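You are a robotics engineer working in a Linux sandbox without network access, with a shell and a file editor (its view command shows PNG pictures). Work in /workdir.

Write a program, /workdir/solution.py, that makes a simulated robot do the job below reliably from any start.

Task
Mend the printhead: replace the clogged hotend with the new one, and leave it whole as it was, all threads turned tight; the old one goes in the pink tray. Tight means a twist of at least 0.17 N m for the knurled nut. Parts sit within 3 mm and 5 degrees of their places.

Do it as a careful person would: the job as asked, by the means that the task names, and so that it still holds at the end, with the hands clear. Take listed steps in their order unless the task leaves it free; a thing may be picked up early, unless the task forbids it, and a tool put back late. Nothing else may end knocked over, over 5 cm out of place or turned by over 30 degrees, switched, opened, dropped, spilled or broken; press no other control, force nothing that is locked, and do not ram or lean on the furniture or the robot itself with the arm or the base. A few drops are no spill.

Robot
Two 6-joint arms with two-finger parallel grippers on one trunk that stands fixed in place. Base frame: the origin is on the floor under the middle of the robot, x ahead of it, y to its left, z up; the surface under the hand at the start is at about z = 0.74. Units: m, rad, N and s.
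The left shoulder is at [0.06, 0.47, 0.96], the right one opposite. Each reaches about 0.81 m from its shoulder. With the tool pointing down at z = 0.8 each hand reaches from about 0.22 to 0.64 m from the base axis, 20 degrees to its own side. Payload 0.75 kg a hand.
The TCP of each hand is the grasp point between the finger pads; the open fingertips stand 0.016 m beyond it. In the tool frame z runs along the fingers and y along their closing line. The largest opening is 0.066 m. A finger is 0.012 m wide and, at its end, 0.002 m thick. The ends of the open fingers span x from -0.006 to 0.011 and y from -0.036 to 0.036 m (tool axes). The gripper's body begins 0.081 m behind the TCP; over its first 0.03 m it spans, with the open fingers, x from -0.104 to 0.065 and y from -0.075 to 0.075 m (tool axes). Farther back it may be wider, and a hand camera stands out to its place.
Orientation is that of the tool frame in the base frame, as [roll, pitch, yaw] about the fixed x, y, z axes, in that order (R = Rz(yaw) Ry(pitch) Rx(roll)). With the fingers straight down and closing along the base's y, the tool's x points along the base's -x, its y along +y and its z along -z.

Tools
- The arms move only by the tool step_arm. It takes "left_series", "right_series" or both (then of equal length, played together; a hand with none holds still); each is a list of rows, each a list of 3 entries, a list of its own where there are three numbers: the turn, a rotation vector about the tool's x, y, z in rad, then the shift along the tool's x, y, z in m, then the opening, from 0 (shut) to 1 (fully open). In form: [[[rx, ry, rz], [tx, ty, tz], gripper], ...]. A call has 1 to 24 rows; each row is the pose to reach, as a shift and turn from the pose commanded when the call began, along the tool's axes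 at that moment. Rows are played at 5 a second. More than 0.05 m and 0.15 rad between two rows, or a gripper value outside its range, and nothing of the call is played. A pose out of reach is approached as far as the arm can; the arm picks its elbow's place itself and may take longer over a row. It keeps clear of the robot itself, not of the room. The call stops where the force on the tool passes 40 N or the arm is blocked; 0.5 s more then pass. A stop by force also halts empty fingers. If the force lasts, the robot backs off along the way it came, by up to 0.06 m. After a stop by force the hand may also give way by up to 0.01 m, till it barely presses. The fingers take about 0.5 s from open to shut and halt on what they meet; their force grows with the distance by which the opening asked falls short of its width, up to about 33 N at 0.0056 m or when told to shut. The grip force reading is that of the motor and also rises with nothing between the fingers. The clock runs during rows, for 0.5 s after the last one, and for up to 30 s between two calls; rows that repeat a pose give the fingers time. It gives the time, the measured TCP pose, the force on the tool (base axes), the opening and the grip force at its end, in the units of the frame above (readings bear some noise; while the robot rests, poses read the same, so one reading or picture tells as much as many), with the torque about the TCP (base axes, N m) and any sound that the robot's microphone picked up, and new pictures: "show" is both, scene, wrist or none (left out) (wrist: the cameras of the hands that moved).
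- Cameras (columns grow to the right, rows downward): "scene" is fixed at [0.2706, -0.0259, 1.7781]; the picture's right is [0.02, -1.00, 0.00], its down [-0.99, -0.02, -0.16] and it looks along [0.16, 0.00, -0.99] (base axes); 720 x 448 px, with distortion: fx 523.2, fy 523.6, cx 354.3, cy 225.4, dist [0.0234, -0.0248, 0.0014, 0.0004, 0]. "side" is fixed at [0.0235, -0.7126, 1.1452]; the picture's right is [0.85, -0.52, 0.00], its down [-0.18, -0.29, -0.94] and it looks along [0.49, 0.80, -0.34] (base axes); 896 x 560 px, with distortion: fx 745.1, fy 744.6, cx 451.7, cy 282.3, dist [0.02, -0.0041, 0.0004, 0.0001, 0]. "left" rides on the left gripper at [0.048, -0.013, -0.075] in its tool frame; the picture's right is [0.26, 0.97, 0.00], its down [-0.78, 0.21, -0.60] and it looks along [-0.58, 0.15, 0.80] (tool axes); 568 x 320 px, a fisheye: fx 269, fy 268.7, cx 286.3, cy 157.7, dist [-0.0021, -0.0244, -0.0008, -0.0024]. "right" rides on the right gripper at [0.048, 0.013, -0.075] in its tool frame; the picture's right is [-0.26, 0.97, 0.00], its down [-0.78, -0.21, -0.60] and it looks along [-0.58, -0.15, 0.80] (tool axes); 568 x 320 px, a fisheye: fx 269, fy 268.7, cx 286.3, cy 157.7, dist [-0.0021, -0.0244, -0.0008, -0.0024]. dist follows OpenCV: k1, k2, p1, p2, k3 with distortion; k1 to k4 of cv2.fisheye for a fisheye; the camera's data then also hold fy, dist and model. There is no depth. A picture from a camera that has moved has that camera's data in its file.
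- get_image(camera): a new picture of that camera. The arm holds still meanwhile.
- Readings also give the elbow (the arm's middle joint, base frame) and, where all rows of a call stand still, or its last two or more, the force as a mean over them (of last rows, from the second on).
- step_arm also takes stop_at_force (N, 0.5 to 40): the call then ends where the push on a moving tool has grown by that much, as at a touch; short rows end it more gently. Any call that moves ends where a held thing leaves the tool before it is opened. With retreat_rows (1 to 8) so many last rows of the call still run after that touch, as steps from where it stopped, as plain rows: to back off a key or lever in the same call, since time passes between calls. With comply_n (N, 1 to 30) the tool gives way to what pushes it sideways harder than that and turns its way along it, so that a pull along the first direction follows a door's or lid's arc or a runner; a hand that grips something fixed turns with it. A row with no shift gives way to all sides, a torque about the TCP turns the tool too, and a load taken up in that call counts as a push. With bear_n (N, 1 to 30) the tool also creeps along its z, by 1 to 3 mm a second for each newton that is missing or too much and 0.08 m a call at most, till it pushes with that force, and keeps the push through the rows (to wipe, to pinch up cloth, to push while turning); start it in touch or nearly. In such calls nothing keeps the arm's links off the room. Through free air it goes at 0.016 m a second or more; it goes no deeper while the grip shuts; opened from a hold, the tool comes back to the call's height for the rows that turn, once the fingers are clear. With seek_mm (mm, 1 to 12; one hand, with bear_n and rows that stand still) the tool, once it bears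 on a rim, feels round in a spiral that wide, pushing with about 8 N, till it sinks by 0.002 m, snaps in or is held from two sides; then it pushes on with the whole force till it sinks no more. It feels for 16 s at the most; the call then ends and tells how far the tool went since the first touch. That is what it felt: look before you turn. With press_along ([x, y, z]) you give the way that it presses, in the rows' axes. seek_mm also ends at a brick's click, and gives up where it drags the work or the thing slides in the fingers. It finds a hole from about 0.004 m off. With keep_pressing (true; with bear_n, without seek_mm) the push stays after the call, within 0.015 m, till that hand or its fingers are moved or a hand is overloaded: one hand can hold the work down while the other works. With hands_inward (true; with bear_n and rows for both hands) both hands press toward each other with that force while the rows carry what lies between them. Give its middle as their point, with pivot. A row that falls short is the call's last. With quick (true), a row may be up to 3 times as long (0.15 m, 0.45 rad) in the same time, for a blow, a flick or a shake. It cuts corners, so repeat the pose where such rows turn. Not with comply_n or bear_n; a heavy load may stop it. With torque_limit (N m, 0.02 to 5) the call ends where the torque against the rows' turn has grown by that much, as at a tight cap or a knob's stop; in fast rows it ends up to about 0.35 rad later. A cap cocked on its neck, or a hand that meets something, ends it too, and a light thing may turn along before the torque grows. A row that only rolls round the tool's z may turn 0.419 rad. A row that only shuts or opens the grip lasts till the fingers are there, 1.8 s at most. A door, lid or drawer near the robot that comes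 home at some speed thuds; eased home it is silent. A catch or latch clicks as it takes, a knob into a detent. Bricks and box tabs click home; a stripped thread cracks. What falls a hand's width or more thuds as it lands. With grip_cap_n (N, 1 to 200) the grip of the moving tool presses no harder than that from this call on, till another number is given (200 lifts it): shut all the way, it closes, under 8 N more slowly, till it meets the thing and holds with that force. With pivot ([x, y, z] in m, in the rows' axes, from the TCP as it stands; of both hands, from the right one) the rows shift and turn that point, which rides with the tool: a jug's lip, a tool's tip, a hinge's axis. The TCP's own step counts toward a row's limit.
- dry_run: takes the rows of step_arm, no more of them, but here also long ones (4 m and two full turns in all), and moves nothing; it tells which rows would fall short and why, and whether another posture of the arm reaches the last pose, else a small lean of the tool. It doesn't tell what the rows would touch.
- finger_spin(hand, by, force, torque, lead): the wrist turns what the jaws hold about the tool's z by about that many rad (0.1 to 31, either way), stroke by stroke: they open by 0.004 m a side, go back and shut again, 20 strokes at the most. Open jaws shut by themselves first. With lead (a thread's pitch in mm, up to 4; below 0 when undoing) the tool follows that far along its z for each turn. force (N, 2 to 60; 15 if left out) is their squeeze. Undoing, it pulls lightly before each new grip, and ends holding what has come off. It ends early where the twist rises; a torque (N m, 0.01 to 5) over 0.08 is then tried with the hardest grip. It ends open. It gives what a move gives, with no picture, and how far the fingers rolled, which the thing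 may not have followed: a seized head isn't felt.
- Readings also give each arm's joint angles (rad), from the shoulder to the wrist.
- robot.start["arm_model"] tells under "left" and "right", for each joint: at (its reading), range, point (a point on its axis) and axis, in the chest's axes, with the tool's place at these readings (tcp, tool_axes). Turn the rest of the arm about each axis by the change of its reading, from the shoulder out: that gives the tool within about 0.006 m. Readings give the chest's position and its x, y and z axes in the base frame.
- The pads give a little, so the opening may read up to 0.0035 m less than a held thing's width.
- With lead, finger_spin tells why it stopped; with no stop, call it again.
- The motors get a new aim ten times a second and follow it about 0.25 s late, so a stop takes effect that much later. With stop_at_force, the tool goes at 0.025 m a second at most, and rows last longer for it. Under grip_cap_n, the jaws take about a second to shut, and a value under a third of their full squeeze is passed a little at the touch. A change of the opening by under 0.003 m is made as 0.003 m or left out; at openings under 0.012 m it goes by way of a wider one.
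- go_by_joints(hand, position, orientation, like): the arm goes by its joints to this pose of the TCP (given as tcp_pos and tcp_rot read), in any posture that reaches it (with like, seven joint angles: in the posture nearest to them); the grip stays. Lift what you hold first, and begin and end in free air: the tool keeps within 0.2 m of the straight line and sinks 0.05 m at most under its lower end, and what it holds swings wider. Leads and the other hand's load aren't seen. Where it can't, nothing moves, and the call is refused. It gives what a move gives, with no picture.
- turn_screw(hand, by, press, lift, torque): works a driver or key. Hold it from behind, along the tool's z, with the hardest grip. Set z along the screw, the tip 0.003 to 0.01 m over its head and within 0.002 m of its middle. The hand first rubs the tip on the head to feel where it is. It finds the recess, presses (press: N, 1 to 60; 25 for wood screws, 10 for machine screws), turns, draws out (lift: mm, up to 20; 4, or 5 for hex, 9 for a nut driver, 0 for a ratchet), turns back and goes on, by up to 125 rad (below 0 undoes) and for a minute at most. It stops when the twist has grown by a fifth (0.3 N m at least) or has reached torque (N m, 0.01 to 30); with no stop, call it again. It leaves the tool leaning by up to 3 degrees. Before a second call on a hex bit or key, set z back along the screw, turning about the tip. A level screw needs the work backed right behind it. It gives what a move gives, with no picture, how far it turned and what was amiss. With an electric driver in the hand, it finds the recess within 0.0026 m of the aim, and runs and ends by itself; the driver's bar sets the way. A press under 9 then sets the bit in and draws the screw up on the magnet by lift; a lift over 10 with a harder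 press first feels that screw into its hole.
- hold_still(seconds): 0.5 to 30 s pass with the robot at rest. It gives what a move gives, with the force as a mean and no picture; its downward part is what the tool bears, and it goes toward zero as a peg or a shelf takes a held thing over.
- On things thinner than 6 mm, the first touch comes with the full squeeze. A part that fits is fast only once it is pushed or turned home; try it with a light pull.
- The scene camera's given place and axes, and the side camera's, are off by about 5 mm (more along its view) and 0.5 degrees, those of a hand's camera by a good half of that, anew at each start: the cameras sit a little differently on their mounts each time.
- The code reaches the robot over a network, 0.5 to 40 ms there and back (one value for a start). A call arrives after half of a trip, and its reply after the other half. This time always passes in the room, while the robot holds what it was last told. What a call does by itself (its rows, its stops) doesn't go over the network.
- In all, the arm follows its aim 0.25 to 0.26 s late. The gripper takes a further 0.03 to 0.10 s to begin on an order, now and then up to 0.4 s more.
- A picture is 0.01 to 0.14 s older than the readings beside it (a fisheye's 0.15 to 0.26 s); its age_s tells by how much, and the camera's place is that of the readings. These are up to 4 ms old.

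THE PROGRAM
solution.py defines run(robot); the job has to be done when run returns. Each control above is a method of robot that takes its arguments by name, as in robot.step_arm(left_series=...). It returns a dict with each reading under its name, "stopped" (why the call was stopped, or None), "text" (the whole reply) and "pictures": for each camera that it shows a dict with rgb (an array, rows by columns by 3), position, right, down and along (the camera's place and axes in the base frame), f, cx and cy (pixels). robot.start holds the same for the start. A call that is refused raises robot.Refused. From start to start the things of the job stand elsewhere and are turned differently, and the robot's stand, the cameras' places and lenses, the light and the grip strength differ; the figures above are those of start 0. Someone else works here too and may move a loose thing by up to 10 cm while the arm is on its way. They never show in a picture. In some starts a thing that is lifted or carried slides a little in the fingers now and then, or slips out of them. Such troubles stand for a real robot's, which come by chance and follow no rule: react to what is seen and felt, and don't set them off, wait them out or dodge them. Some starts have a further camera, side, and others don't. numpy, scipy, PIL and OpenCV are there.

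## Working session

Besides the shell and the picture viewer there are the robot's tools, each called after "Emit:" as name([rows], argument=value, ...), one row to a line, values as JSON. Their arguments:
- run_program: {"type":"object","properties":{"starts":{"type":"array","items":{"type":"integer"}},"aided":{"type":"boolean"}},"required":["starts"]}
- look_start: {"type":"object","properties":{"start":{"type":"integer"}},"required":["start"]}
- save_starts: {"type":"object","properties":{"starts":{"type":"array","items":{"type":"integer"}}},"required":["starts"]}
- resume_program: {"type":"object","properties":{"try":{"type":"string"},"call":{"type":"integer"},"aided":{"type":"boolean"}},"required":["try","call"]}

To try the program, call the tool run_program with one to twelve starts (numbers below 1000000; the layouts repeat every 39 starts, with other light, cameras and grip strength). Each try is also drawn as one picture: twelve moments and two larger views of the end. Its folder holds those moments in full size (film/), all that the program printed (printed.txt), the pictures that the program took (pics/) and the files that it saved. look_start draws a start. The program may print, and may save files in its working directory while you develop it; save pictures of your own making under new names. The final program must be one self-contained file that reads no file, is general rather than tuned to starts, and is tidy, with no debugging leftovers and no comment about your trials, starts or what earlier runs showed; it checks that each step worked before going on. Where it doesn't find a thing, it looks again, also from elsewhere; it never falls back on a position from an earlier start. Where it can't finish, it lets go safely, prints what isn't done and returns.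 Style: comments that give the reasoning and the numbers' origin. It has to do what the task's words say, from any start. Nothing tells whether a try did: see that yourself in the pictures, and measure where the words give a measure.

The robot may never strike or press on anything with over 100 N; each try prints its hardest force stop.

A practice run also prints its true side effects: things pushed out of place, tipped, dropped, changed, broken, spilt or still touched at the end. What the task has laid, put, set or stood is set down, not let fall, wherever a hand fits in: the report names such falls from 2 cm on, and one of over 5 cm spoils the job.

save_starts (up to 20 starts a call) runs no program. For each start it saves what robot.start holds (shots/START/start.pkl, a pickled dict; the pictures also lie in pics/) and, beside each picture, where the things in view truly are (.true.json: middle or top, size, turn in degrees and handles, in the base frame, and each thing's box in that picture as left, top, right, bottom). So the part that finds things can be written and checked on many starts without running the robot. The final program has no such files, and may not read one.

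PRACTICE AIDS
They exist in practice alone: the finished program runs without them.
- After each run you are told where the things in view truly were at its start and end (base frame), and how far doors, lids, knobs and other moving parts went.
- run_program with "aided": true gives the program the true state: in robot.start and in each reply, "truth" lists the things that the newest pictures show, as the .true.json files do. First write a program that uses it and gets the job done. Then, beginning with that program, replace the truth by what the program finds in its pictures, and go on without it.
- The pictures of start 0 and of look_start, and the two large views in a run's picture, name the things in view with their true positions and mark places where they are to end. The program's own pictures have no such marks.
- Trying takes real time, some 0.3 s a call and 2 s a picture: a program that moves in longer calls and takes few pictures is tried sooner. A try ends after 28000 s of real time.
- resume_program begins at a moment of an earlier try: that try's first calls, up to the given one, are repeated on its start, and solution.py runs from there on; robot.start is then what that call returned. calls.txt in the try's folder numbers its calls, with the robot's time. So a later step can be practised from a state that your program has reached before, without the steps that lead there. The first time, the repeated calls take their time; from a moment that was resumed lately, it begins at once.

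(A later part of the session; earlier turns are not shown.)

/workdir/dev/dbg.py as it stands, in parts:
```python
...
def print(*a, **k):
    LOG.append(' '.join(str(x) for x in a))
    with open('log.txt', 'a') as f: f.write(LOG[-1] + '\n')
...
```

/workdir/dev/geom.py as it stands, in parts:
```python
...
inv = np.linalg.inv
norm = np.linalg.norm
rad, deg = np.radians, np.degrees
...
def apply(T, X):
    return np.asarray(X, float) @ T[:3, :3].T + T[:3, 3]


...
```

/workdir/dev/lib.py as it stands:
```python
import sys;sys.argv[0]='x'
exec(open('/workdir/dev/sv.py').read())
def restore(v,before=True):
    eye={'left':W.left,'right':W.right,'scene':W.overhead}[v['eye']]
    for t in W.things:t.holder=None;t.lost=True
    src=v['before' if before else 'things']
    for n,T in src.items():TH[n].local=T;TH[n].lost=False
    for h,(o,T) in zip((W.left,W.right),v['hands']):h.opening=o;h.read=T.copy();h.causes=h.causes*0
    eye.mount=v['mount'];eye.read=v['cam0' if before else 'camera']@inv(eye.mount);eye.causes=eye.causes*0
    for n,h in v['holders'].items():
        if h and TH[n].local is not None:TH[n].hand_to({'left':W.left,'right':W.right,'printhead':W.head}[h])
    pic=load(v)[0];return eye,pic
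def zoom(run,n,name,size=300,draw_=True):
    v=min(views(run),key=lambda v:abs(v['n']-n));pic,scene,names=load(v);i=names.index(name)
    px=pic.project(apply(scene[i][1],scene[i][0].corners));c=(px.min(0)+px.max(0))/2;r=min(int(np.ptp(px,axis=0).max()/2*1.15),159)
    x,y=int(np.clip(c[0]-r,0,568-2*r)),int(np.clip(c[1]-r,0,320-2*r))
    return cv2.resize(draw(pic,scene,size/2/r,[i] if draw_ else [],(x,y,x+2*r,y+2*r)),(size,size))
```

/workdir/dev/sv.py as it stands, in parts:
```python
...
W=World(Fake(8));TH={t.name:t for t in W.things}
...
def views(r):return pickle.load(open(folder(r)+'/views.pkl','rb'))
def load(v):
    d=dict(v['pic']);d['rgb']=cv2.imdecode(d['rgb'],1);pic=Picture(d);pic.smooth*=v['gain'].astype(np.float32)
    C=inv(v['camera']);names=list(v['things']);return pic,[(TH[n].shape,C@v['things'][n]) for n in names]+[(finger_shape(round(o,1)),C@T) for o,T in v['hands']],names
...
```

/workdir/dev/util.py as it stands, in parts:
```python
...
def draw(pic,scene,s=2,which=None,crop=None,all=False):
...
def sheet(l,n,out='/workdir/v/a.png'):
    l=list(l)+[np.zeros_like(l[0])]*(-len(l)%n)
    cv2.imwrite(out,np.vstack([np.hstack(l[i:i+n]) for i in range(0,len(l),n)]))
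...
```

```bash
cd /workdir; grep '!!' runs/035_*/log.txt | cut -c1-150; sed -n '/^== 7/,$p' runs/035_start392/log.txt | cut -c1-200 | head -90
```

```text
runs/035_start31/log.txt:  318 !! something lies where the clogged hotend was to go 
runs/035_start31/log.txt:  326 !! something lies where the clogged hotend was to go 
runs/035_start311/log.txt:  333 !! the left nut or its seat is not seen well enough 
runs/035_start392/log.txt:  276 !! the fingers closed to 15 mm on the clogged hotend 
runs/035_start392/log.txt:  298 !! the fingers closed to 15 mm on the clogged hotend 
runs/035_start392/log.txt:  314 !! the fingers closed to 15 mm on the clogged hotend 
runs/035_start392/log.txt:  331 !! the fingers closed to 15 mm on the clogged hotend 
runs/035_start392/log.txt:  379 !! a place is out of the left arm's reach 
runs/035_start399/log.txt:  198 !! the right nut slipped out of the fingers 
== 7 call 252 t 407 cpu 48: lay the clogged hotend in the tray
  252 meeting 2.09 [ 101.2 -115.7    0.     0.    -0.   150.8]
    257 l tray 0.82/177 [-1.3 -2.2  0.   0.  -0.  -0.1] cov 0.74/128 nL 0.93/249 bar 0.65/100 old 0.60/438 brd 0.94/72 head 0.77/826 | cam 1.2 0.4 w 0.73 m 833
    259 l tray 0.93/126 [-1.8 -1.4 -0.   0.  -0.  -0.2] cov 0.54/57 [-0.9  1.7  0.  -0.  -0.   0.5] nL 0.83/5 bar 0.51/35 old 0.81/400 brd 1.00/35 head 0.71/581 | cam 0.2 0.2 w 0.74 m 510
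    264 l tray 0.85/163 [-1.4 -2.2 -0.   0.  -0.  -0.1] cov 0.75/118 [-0.9  1.6  0.  -0.  -0.   0.3] nL 0.88/220 bar 0.72/124 old 0.80/597 brd 0.95/58 head 0.73/726 | cam 0.2 0.1 w 0.77 m 853
    266 l tray 0.83/126 [-2.1 -1.5  0.  -0.  -0.  -0.2] cov 0.51/58 [-0.6  1.7  0.  -0.  -0.   0.1] nL 0.86/12 bar 0.78/47 old 0.71/467 [-0.8 -0.   0.  -0.  -0.   1.5] brd 1.00/39 head 0.70/606 | cam 
  269 settle 3 [-2.  -2.7  5.2 -0.4 -0.4  1.2] [-0.2 -0.9  0.9 -0.1 -0.6 -0.1]
    271 l tray 0.82/121 [-1.8 -1.9  0.   0.   0.  -0.1] cov 0.66/75 [-0.6  1.8  0.   0.  -0.  -0. ] bar 0.83/15 old 0.41/270 brd 1.00/44 head 0.69/606 | cam 0.1 0.1 w 0.60 m 426
    271 l tray 0.83/121 [-1.7 -1.9 -0.  -0.  -0.  -0.1] cov 0.65/74 [-0.7  1.7  0.  -0.  -0.  -0. ] bar 0.83/15 old 0.38/188 brd 1.00/43 head 0.69/607 | cam 0.3 0.1 w 0.61 m 414
    271 l tray 0.84/123 [-1.5 -2.  -0.  -0.   0.  -0.1] cov 0.65/74 [-0.9  1.7 -0.   0.   0.  -0.1] bar 0.84/16 old 0.41/272 [ 0.9 -0.6  0.  -0.  -0.   1.5] brd 1.00/43 head 0.70/609 | cam 3.7 1.9 w 0
  274 settle 3 [-3.3  1.6 -7.2  0.8  0.6  0. ] [-0.3  0.7  2.8  0.  -0.6  0.1]
  276 !! the fingers closed to 15 mm on the clogged hotend 
    280 l new 0.79/188 [-0.5 -4.4  0.   0.   0.  -0.3] cov 1.00/77 [ 1.1  1.8  0.  -0.   0.   0.5] duct 0.95/591 brd 0.87/380 head 0.83/1470 | cam 2.9 0.6 w 0.86 m 757
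    282 l new 0.70/163 [-1.6 -5.4  0.   0.  -0.  -0.5] cov 0.98/91 [1.  2.2 0.  0.  0.  0.3] duct 0.88/520 brd 0.86/294 head 0.80/1282 | cam 2.3 0.4 w 0.82 m 713
  282 found clogged hotend 0.64 0 [-3.8  3.6 28.  -0.   0.  -0.3]
  282 seat clogged hotend [-1.1  3.2  0.  -0.  -0.  -0.1]
  282 meeting 2.09 [ 101.2 -115.7    0.     0.     0.   150.8]
    285 l tray 0.83/172 [-1.1 -2.3 -0.  -0.   0.  -0.1] cov 0.75/117 [-0.7  1.6  0.   0.   0.   0.4] nL 0.94/254 bar 0.69/107 old 0.66/468 [-4.3 -0.1  0.  -0.   0.   1. ] brd 0.97/75 head 0.75/816 | c
  285 slot clogged hotend 1
    287 l tray 0.96/143 [-1.7 -1.7  0.   0.  -0.  -0.1] cov 0.59/67 [-0.9  1.9  0.   0.  -0.   0.6] nL 0.96/23 bar 0.53/45 old 0.57/383 brd 1.00/34 head 0.72/631 | cam 0.4 0.0 w 0.67 m 515
  287 slot clogged hotend 2
  291 settle 4 [ 0.9  0.   5.8 -0.7 -0.6  0. ] [ 0.9 -0.9  1.9 -1.  -0.5 -0.2]
    293 l tray 0.97/116 [-2.  -1.5 -0.   0.  -0.  -0.1] cov 0.53/44 [-2.9  2.1  0.   0.   0.   0.4] bar 0.73/8 old 0.57/370 brd 1.00/31 head 0.67/541 | cam 0.4 0.1 w 0.64 m 419
  296 settle 3 [-1.  -0.6  2.4 -0.4 -0.3  0.3] [-0.3  0.5  2.3  0.2 -0.2 -0. ]
  298 !! the fingers closed to 15 mm on the clogged hotend 
    302 l new 0.73/180 [-0.4 -4.3  0.   0.   0.  -0.3] cov 0.89/66 [ 0.6  1.9  0.  -0.   0.   0.1] duct 0.94/584 brd 0.86/372 head 0.84/1482 | cam 1.6 0.5 w 0.85 m 718
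    304 l new 0.71/148 [-1.4 -5.3  0.  -0.   0.  -0.5] cov 0.98/94 [1.2 2.6 0.  0.  0.  0.1] duct 0.93/518 brd 0.85/289 head 0.79/1235 | cam 1.1 0.2 w 0.82 m 713
  304 found clogged hotend 0.60 0 [-3.9  3.4 28.  -0.   0.   2. ]
  304 seat clogged hotend [-0.9  2.9  0.  -0.   0.   2.3]
  304 meeting 2.09 [ 101.2 -115.7    0.    -0.    -0.   150.8]
    307 l tray 0.82/151 [-1.  -2.3  0.   0.   0.  -0.1] cov 0.76/131 [-0.5  1.8  0.   0.   0.   0.3] nL 0.94/241 bar 0.65/118 old 0.60/400 [-1.2  0.   0.  -0.   0.   1.1] brd 0.95/74 head 0.75/808 | c
  307 slot clogged hotend 1
    309 l tray 0.86/128 [-1.5 -1.4 -0.  -0.  -0.  -0.1] cov 0.62/79 [-0.5  2.2  0.  -0.  -0.  -0.1] nL 1.00/1 bar 0.93/42 old 0.54/364 brd 1.00/39 head 0.72/644 | cam 0.5 0.1 w 0.66 m 490
  310 settle 1 [-1.   0.1  6.1 -0.5 -0.1  0.7] [ 0.8 -0.4  2.5 -0.6 -0.4  0.3]
    312 l tray 0.84/113 [-1.  -1.4  0.  -0.  -0.  -0. ] cov 0.68/67 [-1.   2.1  0.   0.   0.   0. ] bar 0.83/10 old 0.46/311 brd 1.00/37 head 0.65/548 | cam 0.1 0.2 w 0.59 m 407
    312 l tray 0.84/112 [-0.9 -1.4  0.   0.   0.   0. ] cov 0.68/67 [-1.2  2.   0.   0.  -0.   0. ] bar 0.75/9 old 0.46/313 brd 1.00/37 head 0.65/551 | cam 0.2 0.2 w 0.60 m 405
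    312 l tray 0.84/112 [-0.9 -1.4 -0.  -0.  -0.   0. ] cov 0.68/68 [-1.3  2.1 -0.   0.  -0.   0. ] bar 0.75/9 old 0.46/305 [ 2.8 -0.2  0.  -0.   0.  -0.2] brd 1.00/37 head 0.66/556 | cam 5.5 1.9 w 0.
  314 !! the fingers closed to 15 mm on the clogged hotend 
    318 l new 0.74/188 [-0.7 -4.   0.  -0.  -0.  -0.4] cov 1.00/80 [ 0.7  1.9  0.   0.  -0.   0.5] duct 0.95/588 brd 0.87/378 head 0.85/1469 | cam 1.8 0.5 w 0.86 m 752
    320 l new 0.70/155 [-1.5 -5.2  0.   0.  -0.  -0.5] cov 0.97/90 [1.  2.4 0.  0.  0.  0.3] duct 0.89/522 brd 0.89/305 head 0.79/1275 | cam 1.0 0.1 w 0.82 m 709
  320 found clogged hotend 0.54 0 [-4.8  0.6 33.3 -0.   0.   1.5]
  320 seat clogged hotend [-1.9  0.2  5.3 -0.   0.   1.7]
  320 meeting 3.91 [128.8 -84.3   0.   -0.    0.  -29.2]
    322 l new 0.24/95 [ 0.4 -2.4 -0.  -0.   0.  -0. ] cov 0.91/442 [ 1.2  2.1  0.  -0.   0.   0.2] duct 0.69/135 nL 1.00/39 old 0.60/410 [-0.  -3.6  0.  -0.  -0.  -1.4] brd 0.80/214 head 0.69/709 | ca
    324 l new 0.18/30 [ 0.5 -2.4  0.   0.  -0.   0. ] cov 0.70/149 [ 0.9  2.3 -0.  -0.  -0.   0.4] duct 0.66/98 old 0.55/231 brd 0.73/152 head 0.67/546 | cam 0.6 0.1 w 0.60 m 529
  325 settle 1 [ 2.4 -4.4  2.7 -0.9 -0.2  1.6] [-0.5 -0.7  0.7  0.5  0.1  0.2]
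    327 l new 0.13/24 [ 1.3 -2.3  0.  -0.   0.   0.1] cov 0.56/71 [1.1 1.9 0.  0.  0.  0.4] duct 0.64/70 old 0.57/380 brd 0.67/118 head 0.66/528 | cam 0.9 0.2 w 0.57 m 414
    327 l new 0.14/26 [ 1.2 -1.7  0.   0.  -0.   0.1] cov 0.56/71 [ 0.4  2.  -0.   0.   0.   0.4] duct 0.63/70 old 0.58/381 brd 0.66/117 head 0.66/526 | cam 1.5 0.3 w 0.57 m 413
    327 l new 0.08/14 cov 0.56/71 [ 0.5  1.9  0.  -0.  -0.   0.4] duct 0.64/71 old 0.57/378 brd 0.66/116 head 0.66/526 | cam 1.5 1.8 w 0.57 m 409
  327 slot clogged hotend 1
  329 settle 2 [-3.5 -1.9  0.4 -0.1 -0.1 -0.5] [-0.1  0.6  0.2 -0.4 -0.1  0. ]
  331 !! the fingers closed to 15 mm on the clogged hotend 
    335 l new 0.65/205 [-0.5 -4.3  0.  -0.   0.  -0.4] cov 0.96/94 [ 1.   1.9  0.  -0.   0.  -0.2] duct 0.92/569 brd 0.88/384 head 0.83/1411 | cam 1.2 0.7 w 0.83 m 746
    337 l new 0.73/152 [-1.5 -5.6  0.   0.  -0.  -0.5] cov 0.87/79 [1.1 2.3 0.  0.  0.  0.3] duct 0.90/487 brd 0.88/296 head 0.82/1281 | cam 0.9 0.1 w 0.83 m 699
  337 found clogged hotend 0.62 0 [ 3.9  1.8 25.6  2.4 -9.5 -0.6]
  337 seat clogged hotend [ 6.8  1.4 -2.4  2.4 -9.5 -0.5]
  337 meeting 3.91 [128.8 -84.3   0.    0.    0.  -29.2]
    340 l new 0.23/86 [ 0.7 -2.   0.   0.  -0.   0. ] cov 0.86/258 [0.6 1.6 0.  0.  0.  0.3] duct 0.59/86 old 0.46/198 [ 3.3  2.9  1.3  3.1  6.8 -1. ] brd 0.82/196 head 0.66/708 | cam 0.7 0.3 w 0.59 m
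    340 l new 0.23/86 [ 0.7 -2.2 -0.   0.  -0.  -0. ] cov 0.87/260 [ 0.8  1.7  0.  -0.  -0.   0.3] duct 0.59/85 old 0.74/26 [-0.8 -0.  -0.8  4.2 -0.9 -3.3] brd 0.82/194 head 0.66/817 | cam 1.0 0.3 w 0
    340 l new 0.23/88 [ 1.  -2.   0.  -0.  -0.   0.1] cov 0.88/261 [0.8 1.7 0.  0.  0.  0.3] duct 0.59/85 old 0.33/176 [ 4.2 -0.  -3.6 -3.4  3.6  3.9] brd 0.82/193 head 0.66/726 | cam 1.5 1.7 w 0.56 m
  340 slot clogged hotend 2
    342 l new 0.19/52 [ 0.3 -2.3 -0.  -0.   0.  -0. ] cov 0.69/92 [0.6 2.1 0.  0.  0.  0.3] duct 0.67/64 old 0.43/276 [-0.1 -0.3  0.7  1.1 -0.2  1.5] brd 0.74/136 head 0.65/574 | cam 0.4 0.6 w 0.53 m 
    342 l new 0.18/46 [-0.1 -2.4  0.   0.   0.  -0.1] cov 0.69/93 [ 0.4  1.9 -0.  -0.   0.   0.3] duct 0.67/64 old 0.55/302 [-3.5  0.4  3.4  6.6 -7.6  1.4] brd 0.75/138 head 0.64/556 | cam 0.5 0.7 w 0
    342 l new 0.20/56 [ 0.2 -2.   0.  -0.   0.  -0. ] cov 0.69/93 [ 0.3  1.8  0.   0.  -0.   0.3] duct 0.67/64 old 0.55/301 [-3.7  0.   3.5  6.2 -7.5  1.1] brd 0.75/139 head 0.65/558 | cam 0.5 1.5 w 0
  343 settle 1 [ 1.6 -0.1  0.2  0.9  0.   1.2] [-0.3 -1.1  0.2  0.6 -0.3  0.1]
    345 l new 0.17/46 cov 0.62/90 [ 0.5  1.7  0.  -0.   0.   0.4] duct 0.83/68 old 0.41/235 [-0.2  0.1  0.4  3.   0.2 -0.9] brd 0.73/128 head 0.67/545 | cam 0.7 0.3 w 0.53 m 430
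    345 l new 0.22/42 [-3.1 -8.2  0.   0.   0.  -0.4] cov 0.56/74 [ 0.6  1.9 -0.  -0.   0.   0.7] duct 0.79/65 [ 0.6  1.6  0.   0.   0.  -0.1] old 0.34/158 [-0.4  1.3  0.5  3.8  0.  -0.8] brd 0.64/108
    345 l new 0.17/34 [-0.6 -4.8 -0.  -0.   0.  -0.2] cov 0.60/81 [ 0.3  1.8  0.   0.  -0.   0.8] duct 0.77/63 old 0.55/286 [-8.1  1.2  5.3  3.6  8.6 -2.1] brd 0.69/117 head 0.67/556 | cam 4.6 2.0 w 0
  345 found clogged hotend 0.87 0 [  4.9  84.9  51.5 -13.    3.3   4. ]
    349 l new 0.37/145 [ 0.4 -6.   0.   0.  -0.  -0.2] cov 0.54/13 duct 0.89/511 old 0.02/12 brd 0.90/317 head 0.91/281 | cam 1.5 0.7 w 0.58 m 599
    349 l new 0.36/141 [ 0.4 -5.9  0.  -0.  -0.  -0.2] cov 0.54/13 duct 0.89/514 old 0.05/35 [-2.6 -2.6  5.   3.1 -7.1 -8.3] brd 0.90/316 head 0.91/282 [ 0.6  1.4  0.   0.  -0.  -0.4] | cam 1.9 0.7 w 
    349 l new 0.37/145 [ 0.4 -5.8  0.   0.  -0.  -0.3] cov 0.52/13 duct 0.89/511 [-0.5  1.5  0.  -0.  -0.  -0.2] old 0.08/50 [ 7.  -5.7  9.3  1.3 -6.4 -6.7] brd 0.90/318 head 0.92/280 [ 0.5  1.6  0.  
    352 l tray 0.92/11 duct 0.94/466 brd 0.96/155 head 0.77/817 | cam 1.4 0.3 w 0.83 m 502
  352 found clogged hotend 0.78 0 [-6.6  1.6 37.1  3.5 89.6  3.7]
  352 seat clogged hotend [-3.5  1.   9.1  3.4 89.6  3.8]
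    357 l new 0.68/109 [ 0.7 -4.8  0.   0.  -0.  -0.2] cov 0.80/189 [ 0.7  3.  -0.   0.   0.   0.2] old 0.63/495 [-0.6  1.7  4.7  1.8 -0.6 -0.4] brd 0.85/101 head 0.78/955 | cam 1.5 0.4 w 0.73 m 594
    359 l cov 0.97/70 [ 0.5  2.5  0.   0.  -0.   0.4] duct 0.92/12 old 0.80/491 [-0.7 -0.4 -0.8 -1.1  3.4  0.7] brd 0.90/92 head 0.80/914 | cam 1.0 0.3 w 0.80 m 483
  360 settle 1 [ 0.7  0.5 -0.5 -1.2  3.   0.7] [ 0.8  0.2 -0.6 -0.2  1.3 -0.9]
    362 l cov 0.84/26 [-0.4  1.9  0.   0.  -0.   0.5] old 0.85/352 [-0.8 -0.7 -0.7 -2.3  2.5 -0.1] brd 0.99/78 head 0.77/841 | cam 0.5 0.1 w 0.79 m 423
  364 settle 2 [-0.2 -1.9 -1.7 -2.4  2.5 -0.5] [-0.6 -1.1 -0.4 -1.5  0.7 -1. ]
    367 l cov 0.91/59 [ 0.3  1.9  0.  -0.   0.   0.1] old 0.83/309 brd 0.99/87 head 0.81/890 | cam 0.7 0.2 w 0.82 m 468
  367 place clogged hotend 3.00 [144.4 -11.2  18.7 160.   66.5 -23.6]
    371 l tray 0.86/174 [ 1.6  3.1 -0.  -0.  -0.  -0. ] old 0.57/219 [ 0.7 -0.3 -0.4  0.2 -0.6  1.1] brd 0.24/18 head 0.69/372 | cam 1.6 0.9 w 0.64 m 406
    378 l tray 0.74/55 brd 0.93/263 head 0.80/815 [ 0.6  1.8  0.  -0.   0.  -0.2] | cam 2.6 1.4 w 0.81 m 386
  378 found clogged hotend 0.70 0 [ 134.1  -16.6    3.3    5.7    2.  -139.7]
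  378 seat clogged hotend [ 137.   -16.4  -24.7    5.6    2.  -139.4]
  379 !! a place is out of the left arm's reach 
Traceback (most recent call last):
  File "solution.py", line 2059, in run
    (job.attempt(step) if hasattr(job, 'attempt') else step()); compare(job)
```

```bash
cd /workdir; python3 dev/sv.py 35,392 "[257,259,266,271,287,293]" 1.2 2; grep -n "truth" runs/035_start392/log.txt | cut -c1-400 | tail -3
```

```text
70:   truth new hotend [-206.2   15.4    8. ] 121/0; fan duct [-118.3   79.9    8. ] 90/0; knurled nut [-227.7  -70.     7. ] 36/0
101:   truth clamp bar [ 0.1 -1.  49. ] 0/0; knurled nut [ -70.8 -119.3    7. ] 121/0
110:   truth clamp bar [-248.7 -130.4    4. ] 0/0
```

View /workdir/v/a.png

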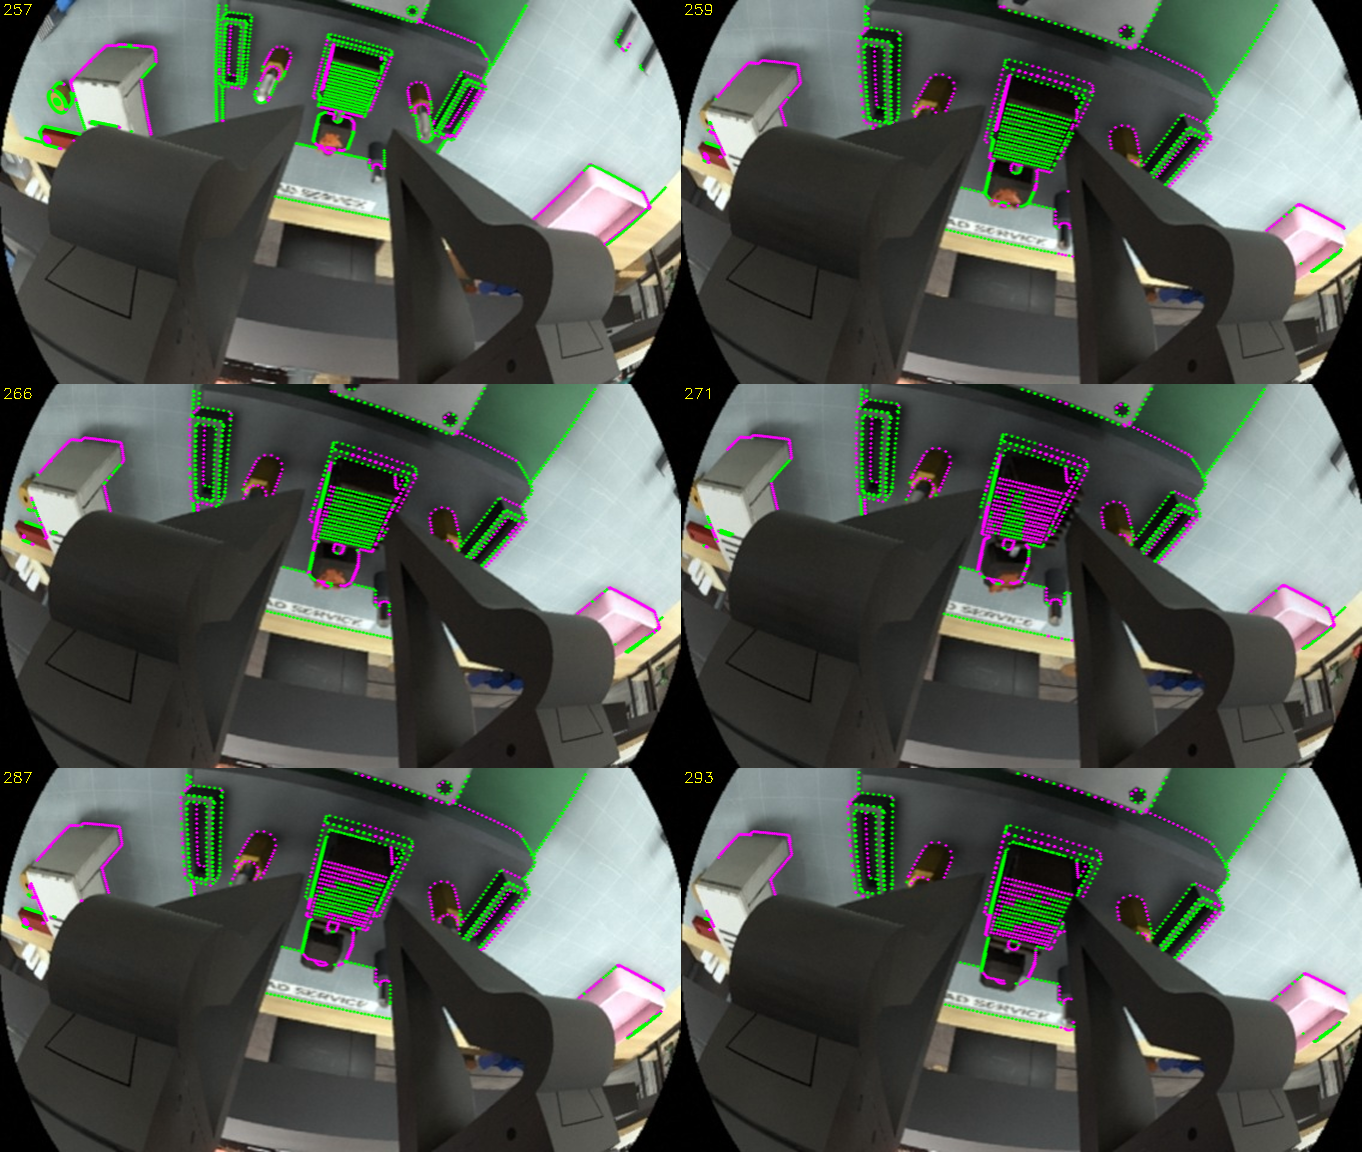

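```bash
cd /workdir; sed -n '255,277p' runs/035_start392/calls.txt | cut -c1-200; cat > dev/tq.py <<'E'
import sys;args=sys.argv[1:]
exec(open('/workdir/dev/lib.py').read())
np.set_printoptions(precision=1)
r=eval(args[0]);k=np.array([1,1,1,57.3,57.3,57.3])
for v in views(r):
    if int(args[1])<=v['n']<=int(args[2]) and v['eye']!='scene':
        T=v['hands'][v['eye']=='right'][1];O=v['things'].get(args[3])
        print(v['n'],'q',deg(v['q']),'tip in thing',None if O is None else apply(inv(O)@T,(3.3,0,16)),'z',None if O is None else (inv(O)@T)[:3,2]*57,'open %.1f'%v['hands'][0][0],'stretch %.0f'%norm(apply(v['read']@np.eye(4),W.left.wrist)-W.left.shoulder))
E
python3 dev/tq.py 35,392 250 330 "clogged hotend"
```

```text
255 424.1 s step_arm
256 425.0 s step_arm
257 425.1 s get_image
258 426.9 s step_arm
259 426.9 s get_image
260 429.2 s step_arm
261 430.1 s step_arm
262 431.0 s step_arm
263 431.9 s step_arm
264 431.9 s get_image
265 433.4 s step_arm
266 433.4 s get_image
267 434.5 s step_arm
268 435.2 s step_arm
269 436.0 s step_arm
270 437.1 s step_arm
271 437.1 s get_image
272 439.5 s step_arm
273 440.2 s step_arm
274 440.9 s step_arm
275 441.8 s step_arm
276 442.7 s step_arm
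277 444.3 s step_arm
252 q [ 37.   10.3 137.1  -4.4  28.8 126.7] tip in thing [-245.2 -135.2   -0.5] z [  0.2   1.7 -57. ] open 34.8 stretch 276
257 q [  45.4   60.    33.2    7.6   95.5 -135.7] tip in thing [-1.3  9.6 55. ] z [ -0.1 -14.8 -55.1] open 28.8 stretch 595
259 q [  46.1   60.7   40.4    7.7   88.7 -135.3] tip in thing [-1.3 -0.5 11.9] z [ -1.1 -15.5 -54.8] open 28.8 stretch 586
264 q [  45.5   60.2   35.8    7.7   93.5 -134.4] tip in thing [-1.7  6.4 40. ] z [ -1.1 -15.3 -54.9] open 28.8 stretch 592
266 q [  45.7   58.9   43.     8.    87.1 -134.4] tip in thing [-2.5  1.7 16.3] z [ -0.8 -15.1 -54.9] open 28.8 stretch 583
271 q [  46.    57.3   46.3    8.4   83.6 -133.6] tip in thing [ 1.8 -0.7 15.2] z [  0.8 -14.2 -55.2] open 29.0 stretch 578
280 q [49.9 31.6 73.3 -2.9 73.9  1.3] tip in thing None z None open 66.0 stretch 519
282 q [51.8 36.6 74.6 -2.6 67.   2.5] tip in thing [-22.9 -43.1  65. ] z [ -0.3   0.4 -57. ] open 66.0 stretch 516
285 q [  45.3   61.1   31.5    8.1   96.4 -135.6] tip in thing [ 1.5 14.5 53.7] z [  0.  -15.2 -54.9] open 29.0 stretch 596
287 q [  46.2   59.6   41.7    7.7   88.2 -135.5] tip in thing [ 0.  -1.3 15.7] z [ -0.7 -15.3 -54.9] open 29.0 stretch 585
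293 q [  46.3   59.1   44.7    7.8   85.3 -135.9] tip in thing [-0.6 -3.   5.6] z [ -0.5 -15.1 -55. ] open 28.9 stretch 580
302 q [50.  31.4 73.4 -2.6 73.4  1.6] tip in thing None z None open 65.8 stretch 519
304 q [51.8 37.3 74.1 -2.6 67.1  2.1] tip in thing [-22.8 -42.3  61.2] z [ -0.2  -0.  -57. ] open 65.8 stretch 517
307 q [  45.1   61.3   32.1    8.2   95.9 -133.8] tip in thing [ 0.1 11.7 48.7] z [ -0.5 -15.6 -54.8] open 28.8 stretch 596
309 q [  46.1   58.7   43.5    7.8   86.5 -133.4] tip in thing [ 0.2  0.6 15.4] z [ -0.7 -14.8 -55. ] open 28.8 stretch 582
312 q [  46.3   58.2   46.2    8.2   83.9 -133. ] tip in thing [ 0.8 -3.5  6.3] z [ -0.4 -14.7 -55.1] open 28.8 stretch 578
318 q [50.2 30.7 74.2 -2.6 73.   1.5] tip in thing None z None open 65.9 stretch 517
320 q [51.7 36.3 75.1 -2.6 66.6  1.9] tip in thing [-23.5 -40.   60.1] z [  0.1   0.3 -57. ] open 65.9 stretch 514
322 q [ 61.5  33.5  87.4 -34.6  48.3  80.7] tip in thing [ -7.4 -28.4  47.6] z [ -1.2  26.3 -50.5] open 28.9 stretch 477
324 q [ 60.   38.   85.9 -36.1  44.5  79.8] tip in thing [ -4.5 -12.9  17.7] z [ -0.1  26.6 -50.4] open 28.9 stretch 481
327 q [ 59.1  40.3  83.8 -35.9  43.6  80.4] tip in thing [-1.8 -0.5  7.6] z [ -0.3  26.6 -50.4] open 28.9 stretch 488
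```

```bash
cd /workdir; cat dev/sv.py | sed -n 12,20p; grep -n "def draw" -A14 dev/util.py; grep mount runs/035_start392/log.txt; cat > /tmp/z.py <<'E'
exec(open('/workdir/dev/lib.py').read())
ims=[]
for n in (259,266,271,293):
    v=min(views((35,392)),key=lambda v:abs(v['n']-n));pic,scene,names=load(v)
    ims.append(draw(pic,scene,3,[],(210,30,390,200)));ims.append(draw(pic,scene,3,[len(scene)-2,names.index('clogged hotend')],(210,30,390,200)))
sheet(ims[::2]+ims[1::2][1:3],3)
E
python3 /tmp/z.py
```

```text
def load(v):
    d=dict(v['pic']);d['rgb']=cv2.imdecode(d['rgb'],1);pic=Picture(d);pic.smooth*=v['gain'].astype(np.float32)
    C=inv(v['camera']);names=list(v['things']);return pic,[(TH[n].shape,C@v['things'][n]) for n in names]+[(finger_shape(round(o,1)),C@T) for o,T in v['hands']],names
if __name__=='__main__' and sys.argv[0].endswith('sv.py'):
    V=views(eval(sys.argv[1]));sel=eval(sys.argv[2]);s=float(sys.argv[3]);ims=[]
    for n in sel:
        v=min(V,key=lambda v:abs(v['n']-n));pic,scene,names=load(v)
        im=draw(pic,scene,s,[] if len(sys.argv)>5 else range(len(names)));im=cv2.resize(im,(int(568*s),int(320*s)));cv2.putText(im,'%d'%v['n'],(2,14),0,.5,(0,255,255),1);ims.append(im)
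    sheet(ims,int(sys.argv[4]))
11:def draw(pic,scene,s=2,which=None,crop=None,all=False):
12-    im=cv2.resize(pic.rgb[:,:,::-1],None,fx=s,fy=s,interpolation=cv2.INTER_CUBIC)
13-    for i in (range(len(scene)) if which is None else which):
14-        if not len(scene[i][0].points):continue
15-        if all:
16-            X=apply(scene[i][1],scene[i][0].points);k=cast(scene,unit(X))[0]>norm(X,axis=1)-.5;px=pic.project(X[k]);w=np.ones(len(px));f=px
17-        else:
18-            e=Edges(pic,scene,i);px=pic.project(apply(scene[i][1],e.X));f,w=e.search(scene[i][1],2)
19-        for p,q,ww in zip(px,f,w):
20-            cv2.circle(im,tuple(np.round(((p+.5)*s-.5)*8).astype(int)),7,(0,255,0) if ww>.2 and norm(p-q)<1.2 else (255,0,255),-1,cv2.LINE_AA,3)
21-    if crop:im=im[int(crop[1]*s):int(crop[3]*s),int(crop[0]*s):int(crop[2]*s)]
22-    return im
23-def sheet(l,n,out='/workdir/v/a.png'):
24-    l=list(l)+[np.zeros_like(l[0])]*(-len(l)%n)
25-    cv2.imwrite(out,np.vstack([np.hstack(l[i:i+n]) for i in range(0,len(l),n)]))
  0 mount left 0.82 [ 0.1 -2.8  2.4]
  0 mount right 0.93 [-1.5  0.   1. ]
```

View /workdir/v/a.png

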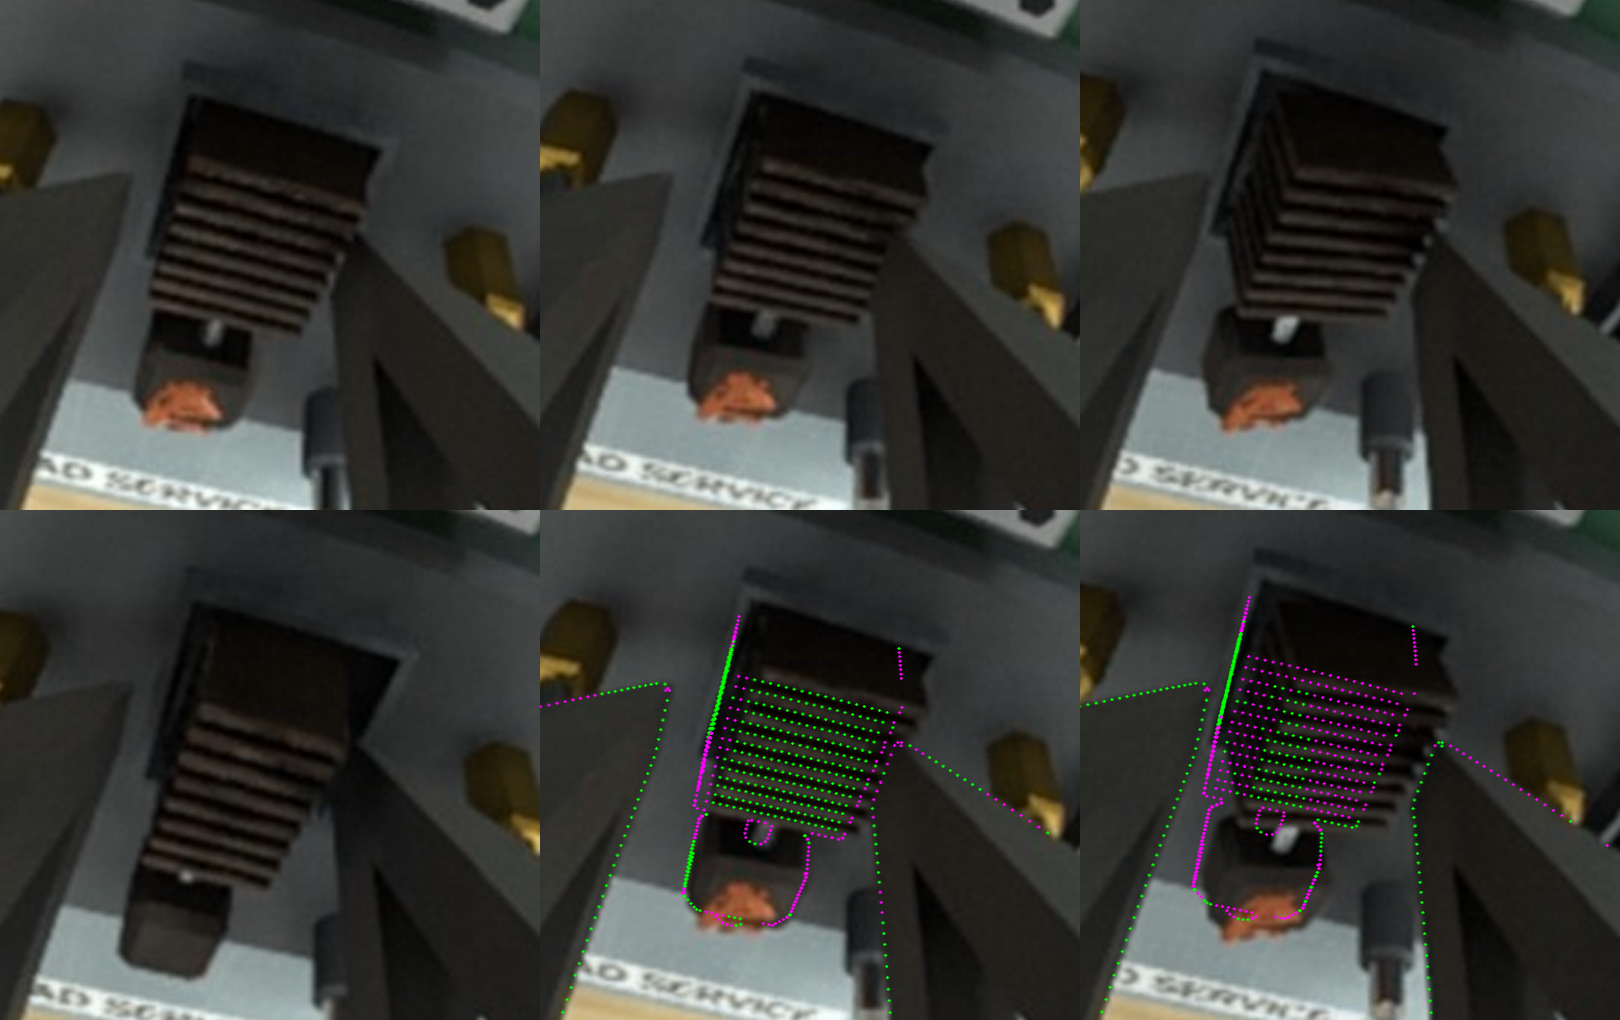

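```bash
cd /workdir; cat > /tmp/s.py <<'E'
import glob,re,numpy as np,collections
D=collections.defaultdict(list)
for f in glob.glob('/workdir/runs/03[25]_*/log.txt'):
    st=None
    for l in open(f):
        if l.startswith('== '):st=l.split()[1]
        m=re.match(r'\s+\d+ settle (\d) \[(.*?)\] \[(.*?)\]',l)
        if m:D[st].append((np.array(m[2].split(),float),np.array(m[3].split(),float),f.split('/')[3],l.split()[0]))
for st,v in sorted(D.items(),key=lambda x:int(x[0])):
    a=np.array([x[0] for x in v]);b=np.array([x[1] for x in v])
    print(st,len(v),'xy',np.percentile(np.hypot(a[:,0],a[:,1]),[50,90,100]).round(1),'z',np.percentile(a[:,2],[0,5,50,95,100]).round(1),'after xy',np.percentile(np.hypot(b[:,0],b[:,1]),[50,90,100]).round(1),[x[2][4:]+':'+x[3] for x in v if x[0][2]<-6])
E
python3 /tmp/s.py; sed -n '/^== 7/,/^== 8/p' runs/035_start31/log.txt | grep -v " l \| r " | cut -c1-200
```

```text
1 2 xy [2.6 3.1 3.2] z [-2.7 -2.7 -2.2 -1.8 -1.8] after xy [1.3 1.4 1.4] []
2 18 xy [2.  3.8 4. ] z [-3.3 -2.4 -0.4  1.1  1.2] after xy [0.8 1.2 1.7] []
3 24 xy [3.2 3.9 6.2] z [-4.7 -3.1 -1.2  1.8  4.5] after xy [1.1 1.8 3.1] []
4 78 xy [1.6 2.6 4.8] z [-2.7 -2.3  0.2  2.4  4.6] after xy [0.7 1.1 1.3] []
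5 119 xy [1.8 2.6 4.8] z [-4.3 -1.7  1.3  6.6 11.3] after xy [0.8 1.6 3.3] []
6 14 xy [2.1 2.6 2.8] z [-2.9 -2.6 -0.7  1.1  2.3] after xy [0.9 1.3 1.3] []
7 66 xy [2.1 4.1 5.6] z [-7.2 -1.6  0.2  3.1  6.1] after xy [0.9 1.3 2.8] ['start392:274']
8 51 xy [2.  2.9 5.2] z [-2.3 -1.9 -0.5  3.9  4.3] after xy [0.7 1.8 2.4] []
9 32 xy [1.7 2.3 3. ] z [-4.1 -3.1 -0.3  2.3  3.3] after xy [0.4 1.2 1.3] []
10 96 xy [1.6 2.2 3.6] z [-4.8 -2.4 -0.4  3.2  4.7] after xy [0.6 1.  2.1] []
11 115 xy [1.6 2.9 5. ] z [-4.9 -2.9  0.7  5.4  7.5] after xy [0.8 1.8 3. ] []
12 5 xy [2.1 2.8 3.1] z [-5.  -4.9 -3.6 -3.3 -3.2] after xy [0.7 1.  1.1] []
13 41 xy [1.7 2.7 3.6] z [-2.8 -2.2 -0.8  2.4  4. ] after xy [0.5 1.3 2.3] []
14 34 xy [1.6 2.7 3.6] z [-3.  -1.8  0.1  1.5  2.6] after xy [0.6 1.1 2.2] []
== 7 call 275 t 430 cpu 48: lay the clogged hotend in the tray
  275 meeting 10.35 [ 99.3 -74.6   0.   -0.   -0.  -31. ]
  283 settle 2 [ 0.9 -1.9  0.1 -0.3  0.3  0. ] [-0.4  0.4 -0.5  0.5  0.6 -0. ]
  305 settle 2 [-0.9 -0.9 -0.2 -0.1  0.3  0.2] [ 0.7  0.1  1.   0.3 -0.1 -0.3]
  308 settle 1 [ 1.1 -1.3  0.4 -0.4 -0.2  0.1] [ 0.5  0.9  0.7  0.1 -0.   0. ]
  313 place clogged hotend 0.12 [262.3 -61.9   4.    0.   -0.   29.9]
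  318 !! something lies where the clogged hotend was to go 
  320 place clogged hotend 179.09 [  44.4 -119.     0.    -0.     0.   120.2]
  326 !! something lies where the clogged hotend was to go 
  328 place clogged hotend 183.99 [ 54.5  30.9   0.   -0.   -0.  120.4]
  347 settle 1 [ 0.  -1.6 -2.3  0.1  0.3 -0.1] [ 0.6  0.2 -0.5  0.4  0.3  0.3]
  350 settle 1 [1.4 1.5 0.6 0.4 0.3 0.2] [-0.5 -0.   0.8 -0.1  0.8 -0.5]
  355 place clogged hotend 0.10 [261.9 -60.9   4.   -0.    0.   29.9]
   truth new hotend [-145.4   40.5   13. ] 135/9; clamp bar [-70.1 116.2   4. ] 1/0; fan duct [-249.    64.4    8. ] 0/0; knurled nut [-118.7  -33.9    7. ] -15/0; knurled nut [-178.1  114.1    7. ] -
== 8 call 365 t 559 cpu 64: put the new hotend in
```

```bash
cd /workdir; awk '$1>=296 && $1<=365' runs/035_start31/log.txt | grep " r \|!!\|\[3" | cut -c1-200;  python3 dev/tq.py 35,31 296 365 "tray"; python3 dev/sv.py 35,31 "[313,316,320,324,355,358]" 1 2
```

```text
    301 r tray 0.83/71 [ 1.8  0.8  0.  -0.   0.  -0.3] bar 0.92/22 [-1.3  3.8  0.  -0.   0.  -0.1] old 0.93/754 [ 0.5  2.2  0.   0.  -0.  -0.6] brd 0.92/208 head 0.73/586 [ 1.3  0.5  0.  -0.   0.  -0.
    303 r tray 0.77/34 [ 1.3  1.1  0.  -0.   0.  -0.7] old 0.95/802 brd 0.87/130 head 0.71/260 | cam 0.6 0.1 w 0.86 m 471
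    307 r tray 0.50/14 old 0.95/811 brd 0.86/110 head 0.73/222 | cam 0.5 0.2 w 0.87 m 438
    313 r old 0.86/574 [ 1.  -1.   0.3  0.7 -1.5 -0.1] tray 0.78/243 [ 2.8  1.6  0.   0.   0.  -0.2] brd 0.82/264 | cam 5.9 1.2 w 0.82 m 491
    316 r tray 0.65/92 old 0.82/568 brd 0.71/112 | cam 2.5 0.5 w 0.75 m 303
  318 !! something lies where the clogged hotend was to go 
    320 r tray 0.62/88 old 0.85/580 brd 0.72/126 head 0.52/46 [1.6 0.  0.  0.  0.  0.4] | cam 1.0 0.3 w 0.76 m 341
    324 r bar 0.79/139 old 0.88/580 brd 0.95/126 head 0.75/444 [ 1.4  0.6  0.   0.   0.  -0.3] | cam 5.9 0.9 w 0.82 m 556
  326 !! something lies where the clogged hotend was to go 
    328 r bar 0.70/140 [ 0.3  1.8  0.  -0.  -0.  -0. ] old 0.86/602 brd 0.92/133 head 0.75/493 | cam 0.3 0.2 w 0.79 m 542
    332 r new 0.50/2 old 0.86/603 brd 1.00/62 head 0.66/390 [-2.3 -0.9  0.   0.  -0.  -0. ] | cam 3.9 0.5 w 0.76 m 366
    336 r new 0.27/9 old 0.90/763 brd 0.97/68 head 0.67/486 | cam 0.6 0.2 w 0.78 m 382
    344 r new 0.52/120 [-2.2 -1.2  0.  -0.  -0.  -0.3] cov 0.30/27 nL 0.53/79 [0.4 1.8 0.  0.  0.  0. ] old 0.94/673 brd 0.96/158 head 0.70/564 | cam 1.8 0.4 w 0.74 m 590
    346 r new 0.43/46 [-1.7 -1.7  0.  -0.   0.  -0.1] nL 0.52/45 old 0.91/756 brd 0.91/80 head 0.69/507 | cam 0.3 0.2 w 0.77 m 436
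    349 r old 0.86/709 brd 0.96/49 head 0.64/375 | cam 0.7 0.2 w 0.76 m 347
    355 r old 0.89/635 [ 0.2 -0.7 -0.   0.3 -1.4 -0.3] tray 0.78/238 brd 0.83/257 | cam 4.8 1.4 w 0.84 m 499
    358 r tray 0.65/88 old 0.83/603 brd 0.73/115 | cam 1.7 0.5 w 0.76 m 307
    363 r tray 0.65/95 [-2.1 -0.1  0.  -0.   0.   0. ] old 0.88/702 [-0.2 -2.   0.   0.  -0.   1. ] brd 0.87/167 head 0.67/2 | cam 3.5 0.8 w 0.83 m 382
296 q [ 71.7  54.3  58.1 -24.9  48.8  52.5] tip in thing [  3.3 177.9  30.6] z [ 22.7 -13.4 -50.5] open 32.0 stretch 556
301 q [55.5 30.8 93.1 -3.2 56.2 83.9] tip in thing [  3.8 182.3  58.9] z [ -0.5  -0.  -57. ] open 32.0 stretch 624
303 q [55.5 34.5 94.8 -4.1 50.3 85.2] tip in thing [  5.1 181.   22.2] z [  0.3   0.1 -57. ] open 32.0 stretch 623
307 q [55.5 36.2 95.1 -3.5 48.4 84.8] tip in thing [  3.1 181.6   7.7] z [ -0.1   0.4 -57. ] open 32.0 stretch 623
313 q [ 37.6   3.5 129.9  -3.4  45.8  -1.6] tip in thing [-24.9 -12.4  92.9] z [ -1.    0.3 -57. ] open 32.0 stretch 800
316 q [ 36.9  19.1 122.8  -4.3  38.3   5.3] tip in thing [10.8  8.  28.8] z [ -1.3  -0.8 -57. ] open 32.0 stretch 785
320 q [ 36.8  17.  121.9  -3.2  40.6   3.7] tip in thing [13.7 11.7 43.5] z [ -0.7   0.2 -57. ] open 32.0 stretch 786
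324 q [ 63.9  36.9  89.5  -6.2  53.7 -57.5] tip in thing [-35.2 219.7  29.1] z [  1.2  -1.3 -57. ] open 32.0 stretch 559
328 q [ 64.1  36.1  89.3  -6.   54.9 -56.7] tip in thing [-37.4 220.   36.3] z [  0.8  -1.5 -57. ] open 32.0 stretch 558
332 q [ 50.6  51.5  61.2  -6.6  66.9 -70.4] tip in thing [108.9 218.1  23.3] z [  1.8  -1.6 -56.9] open 32.0 stretch 623
336 q [ 50.3  52.5  58.8  -6.2  70.  -71.2] tip in thing [108.2 216.   24.6] z [  0.6  -2.6 -56.9] open 32.0 stretch 624
340 q [55.  28.5 77.1 -1.  74.4 -0.9] tip in thing [ 20.4 359.1 149.2] z [  0.4  -0.4 -57. ] open 65.9 stretch 509
344 q [ 49.7  48.9  59.   -4.2  71.6 -72.8] tip in thing [110.  217.9  58.7] z [  0.4  -0.  -57. ] open 65.9 stretch 633
346 q [ 49.6  51.6  60.8  -4.1  67.3 -73.3] tip in thing [108.6 216.4  24.3] z [  0.3  -0.1 -57. ] open 65.9 stretch 632
349 q [ 49.6  52.9  61.6  -4.4  65.6 -72.9] tip in thing [107.  213.4   7.4] z [  0.3  -0.4 -57. ] open 65.9 stretch 632
355 q [ 37.9   4.3 129.7  -3.9  45.1  -0.6] tip in thing [-23.9 -11.2  89.6] z [ -0.7   0.2 -57. ] open 65.9 stretch 797
358 q [ 36.9  19.3 122.2  -4.6  38.7   5.1] tip in thing [11.8  7.7 29.8] z [ -1.1  -1.  -57. ] open 65.9 stretch 784
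363 q [ 36.1  18.4 121.9  -2.6  40.    1.7] tip in thing [12.3  6.  33.1] z [ -1.2   0.4 -57. ] open 65.9 stretch 789
```

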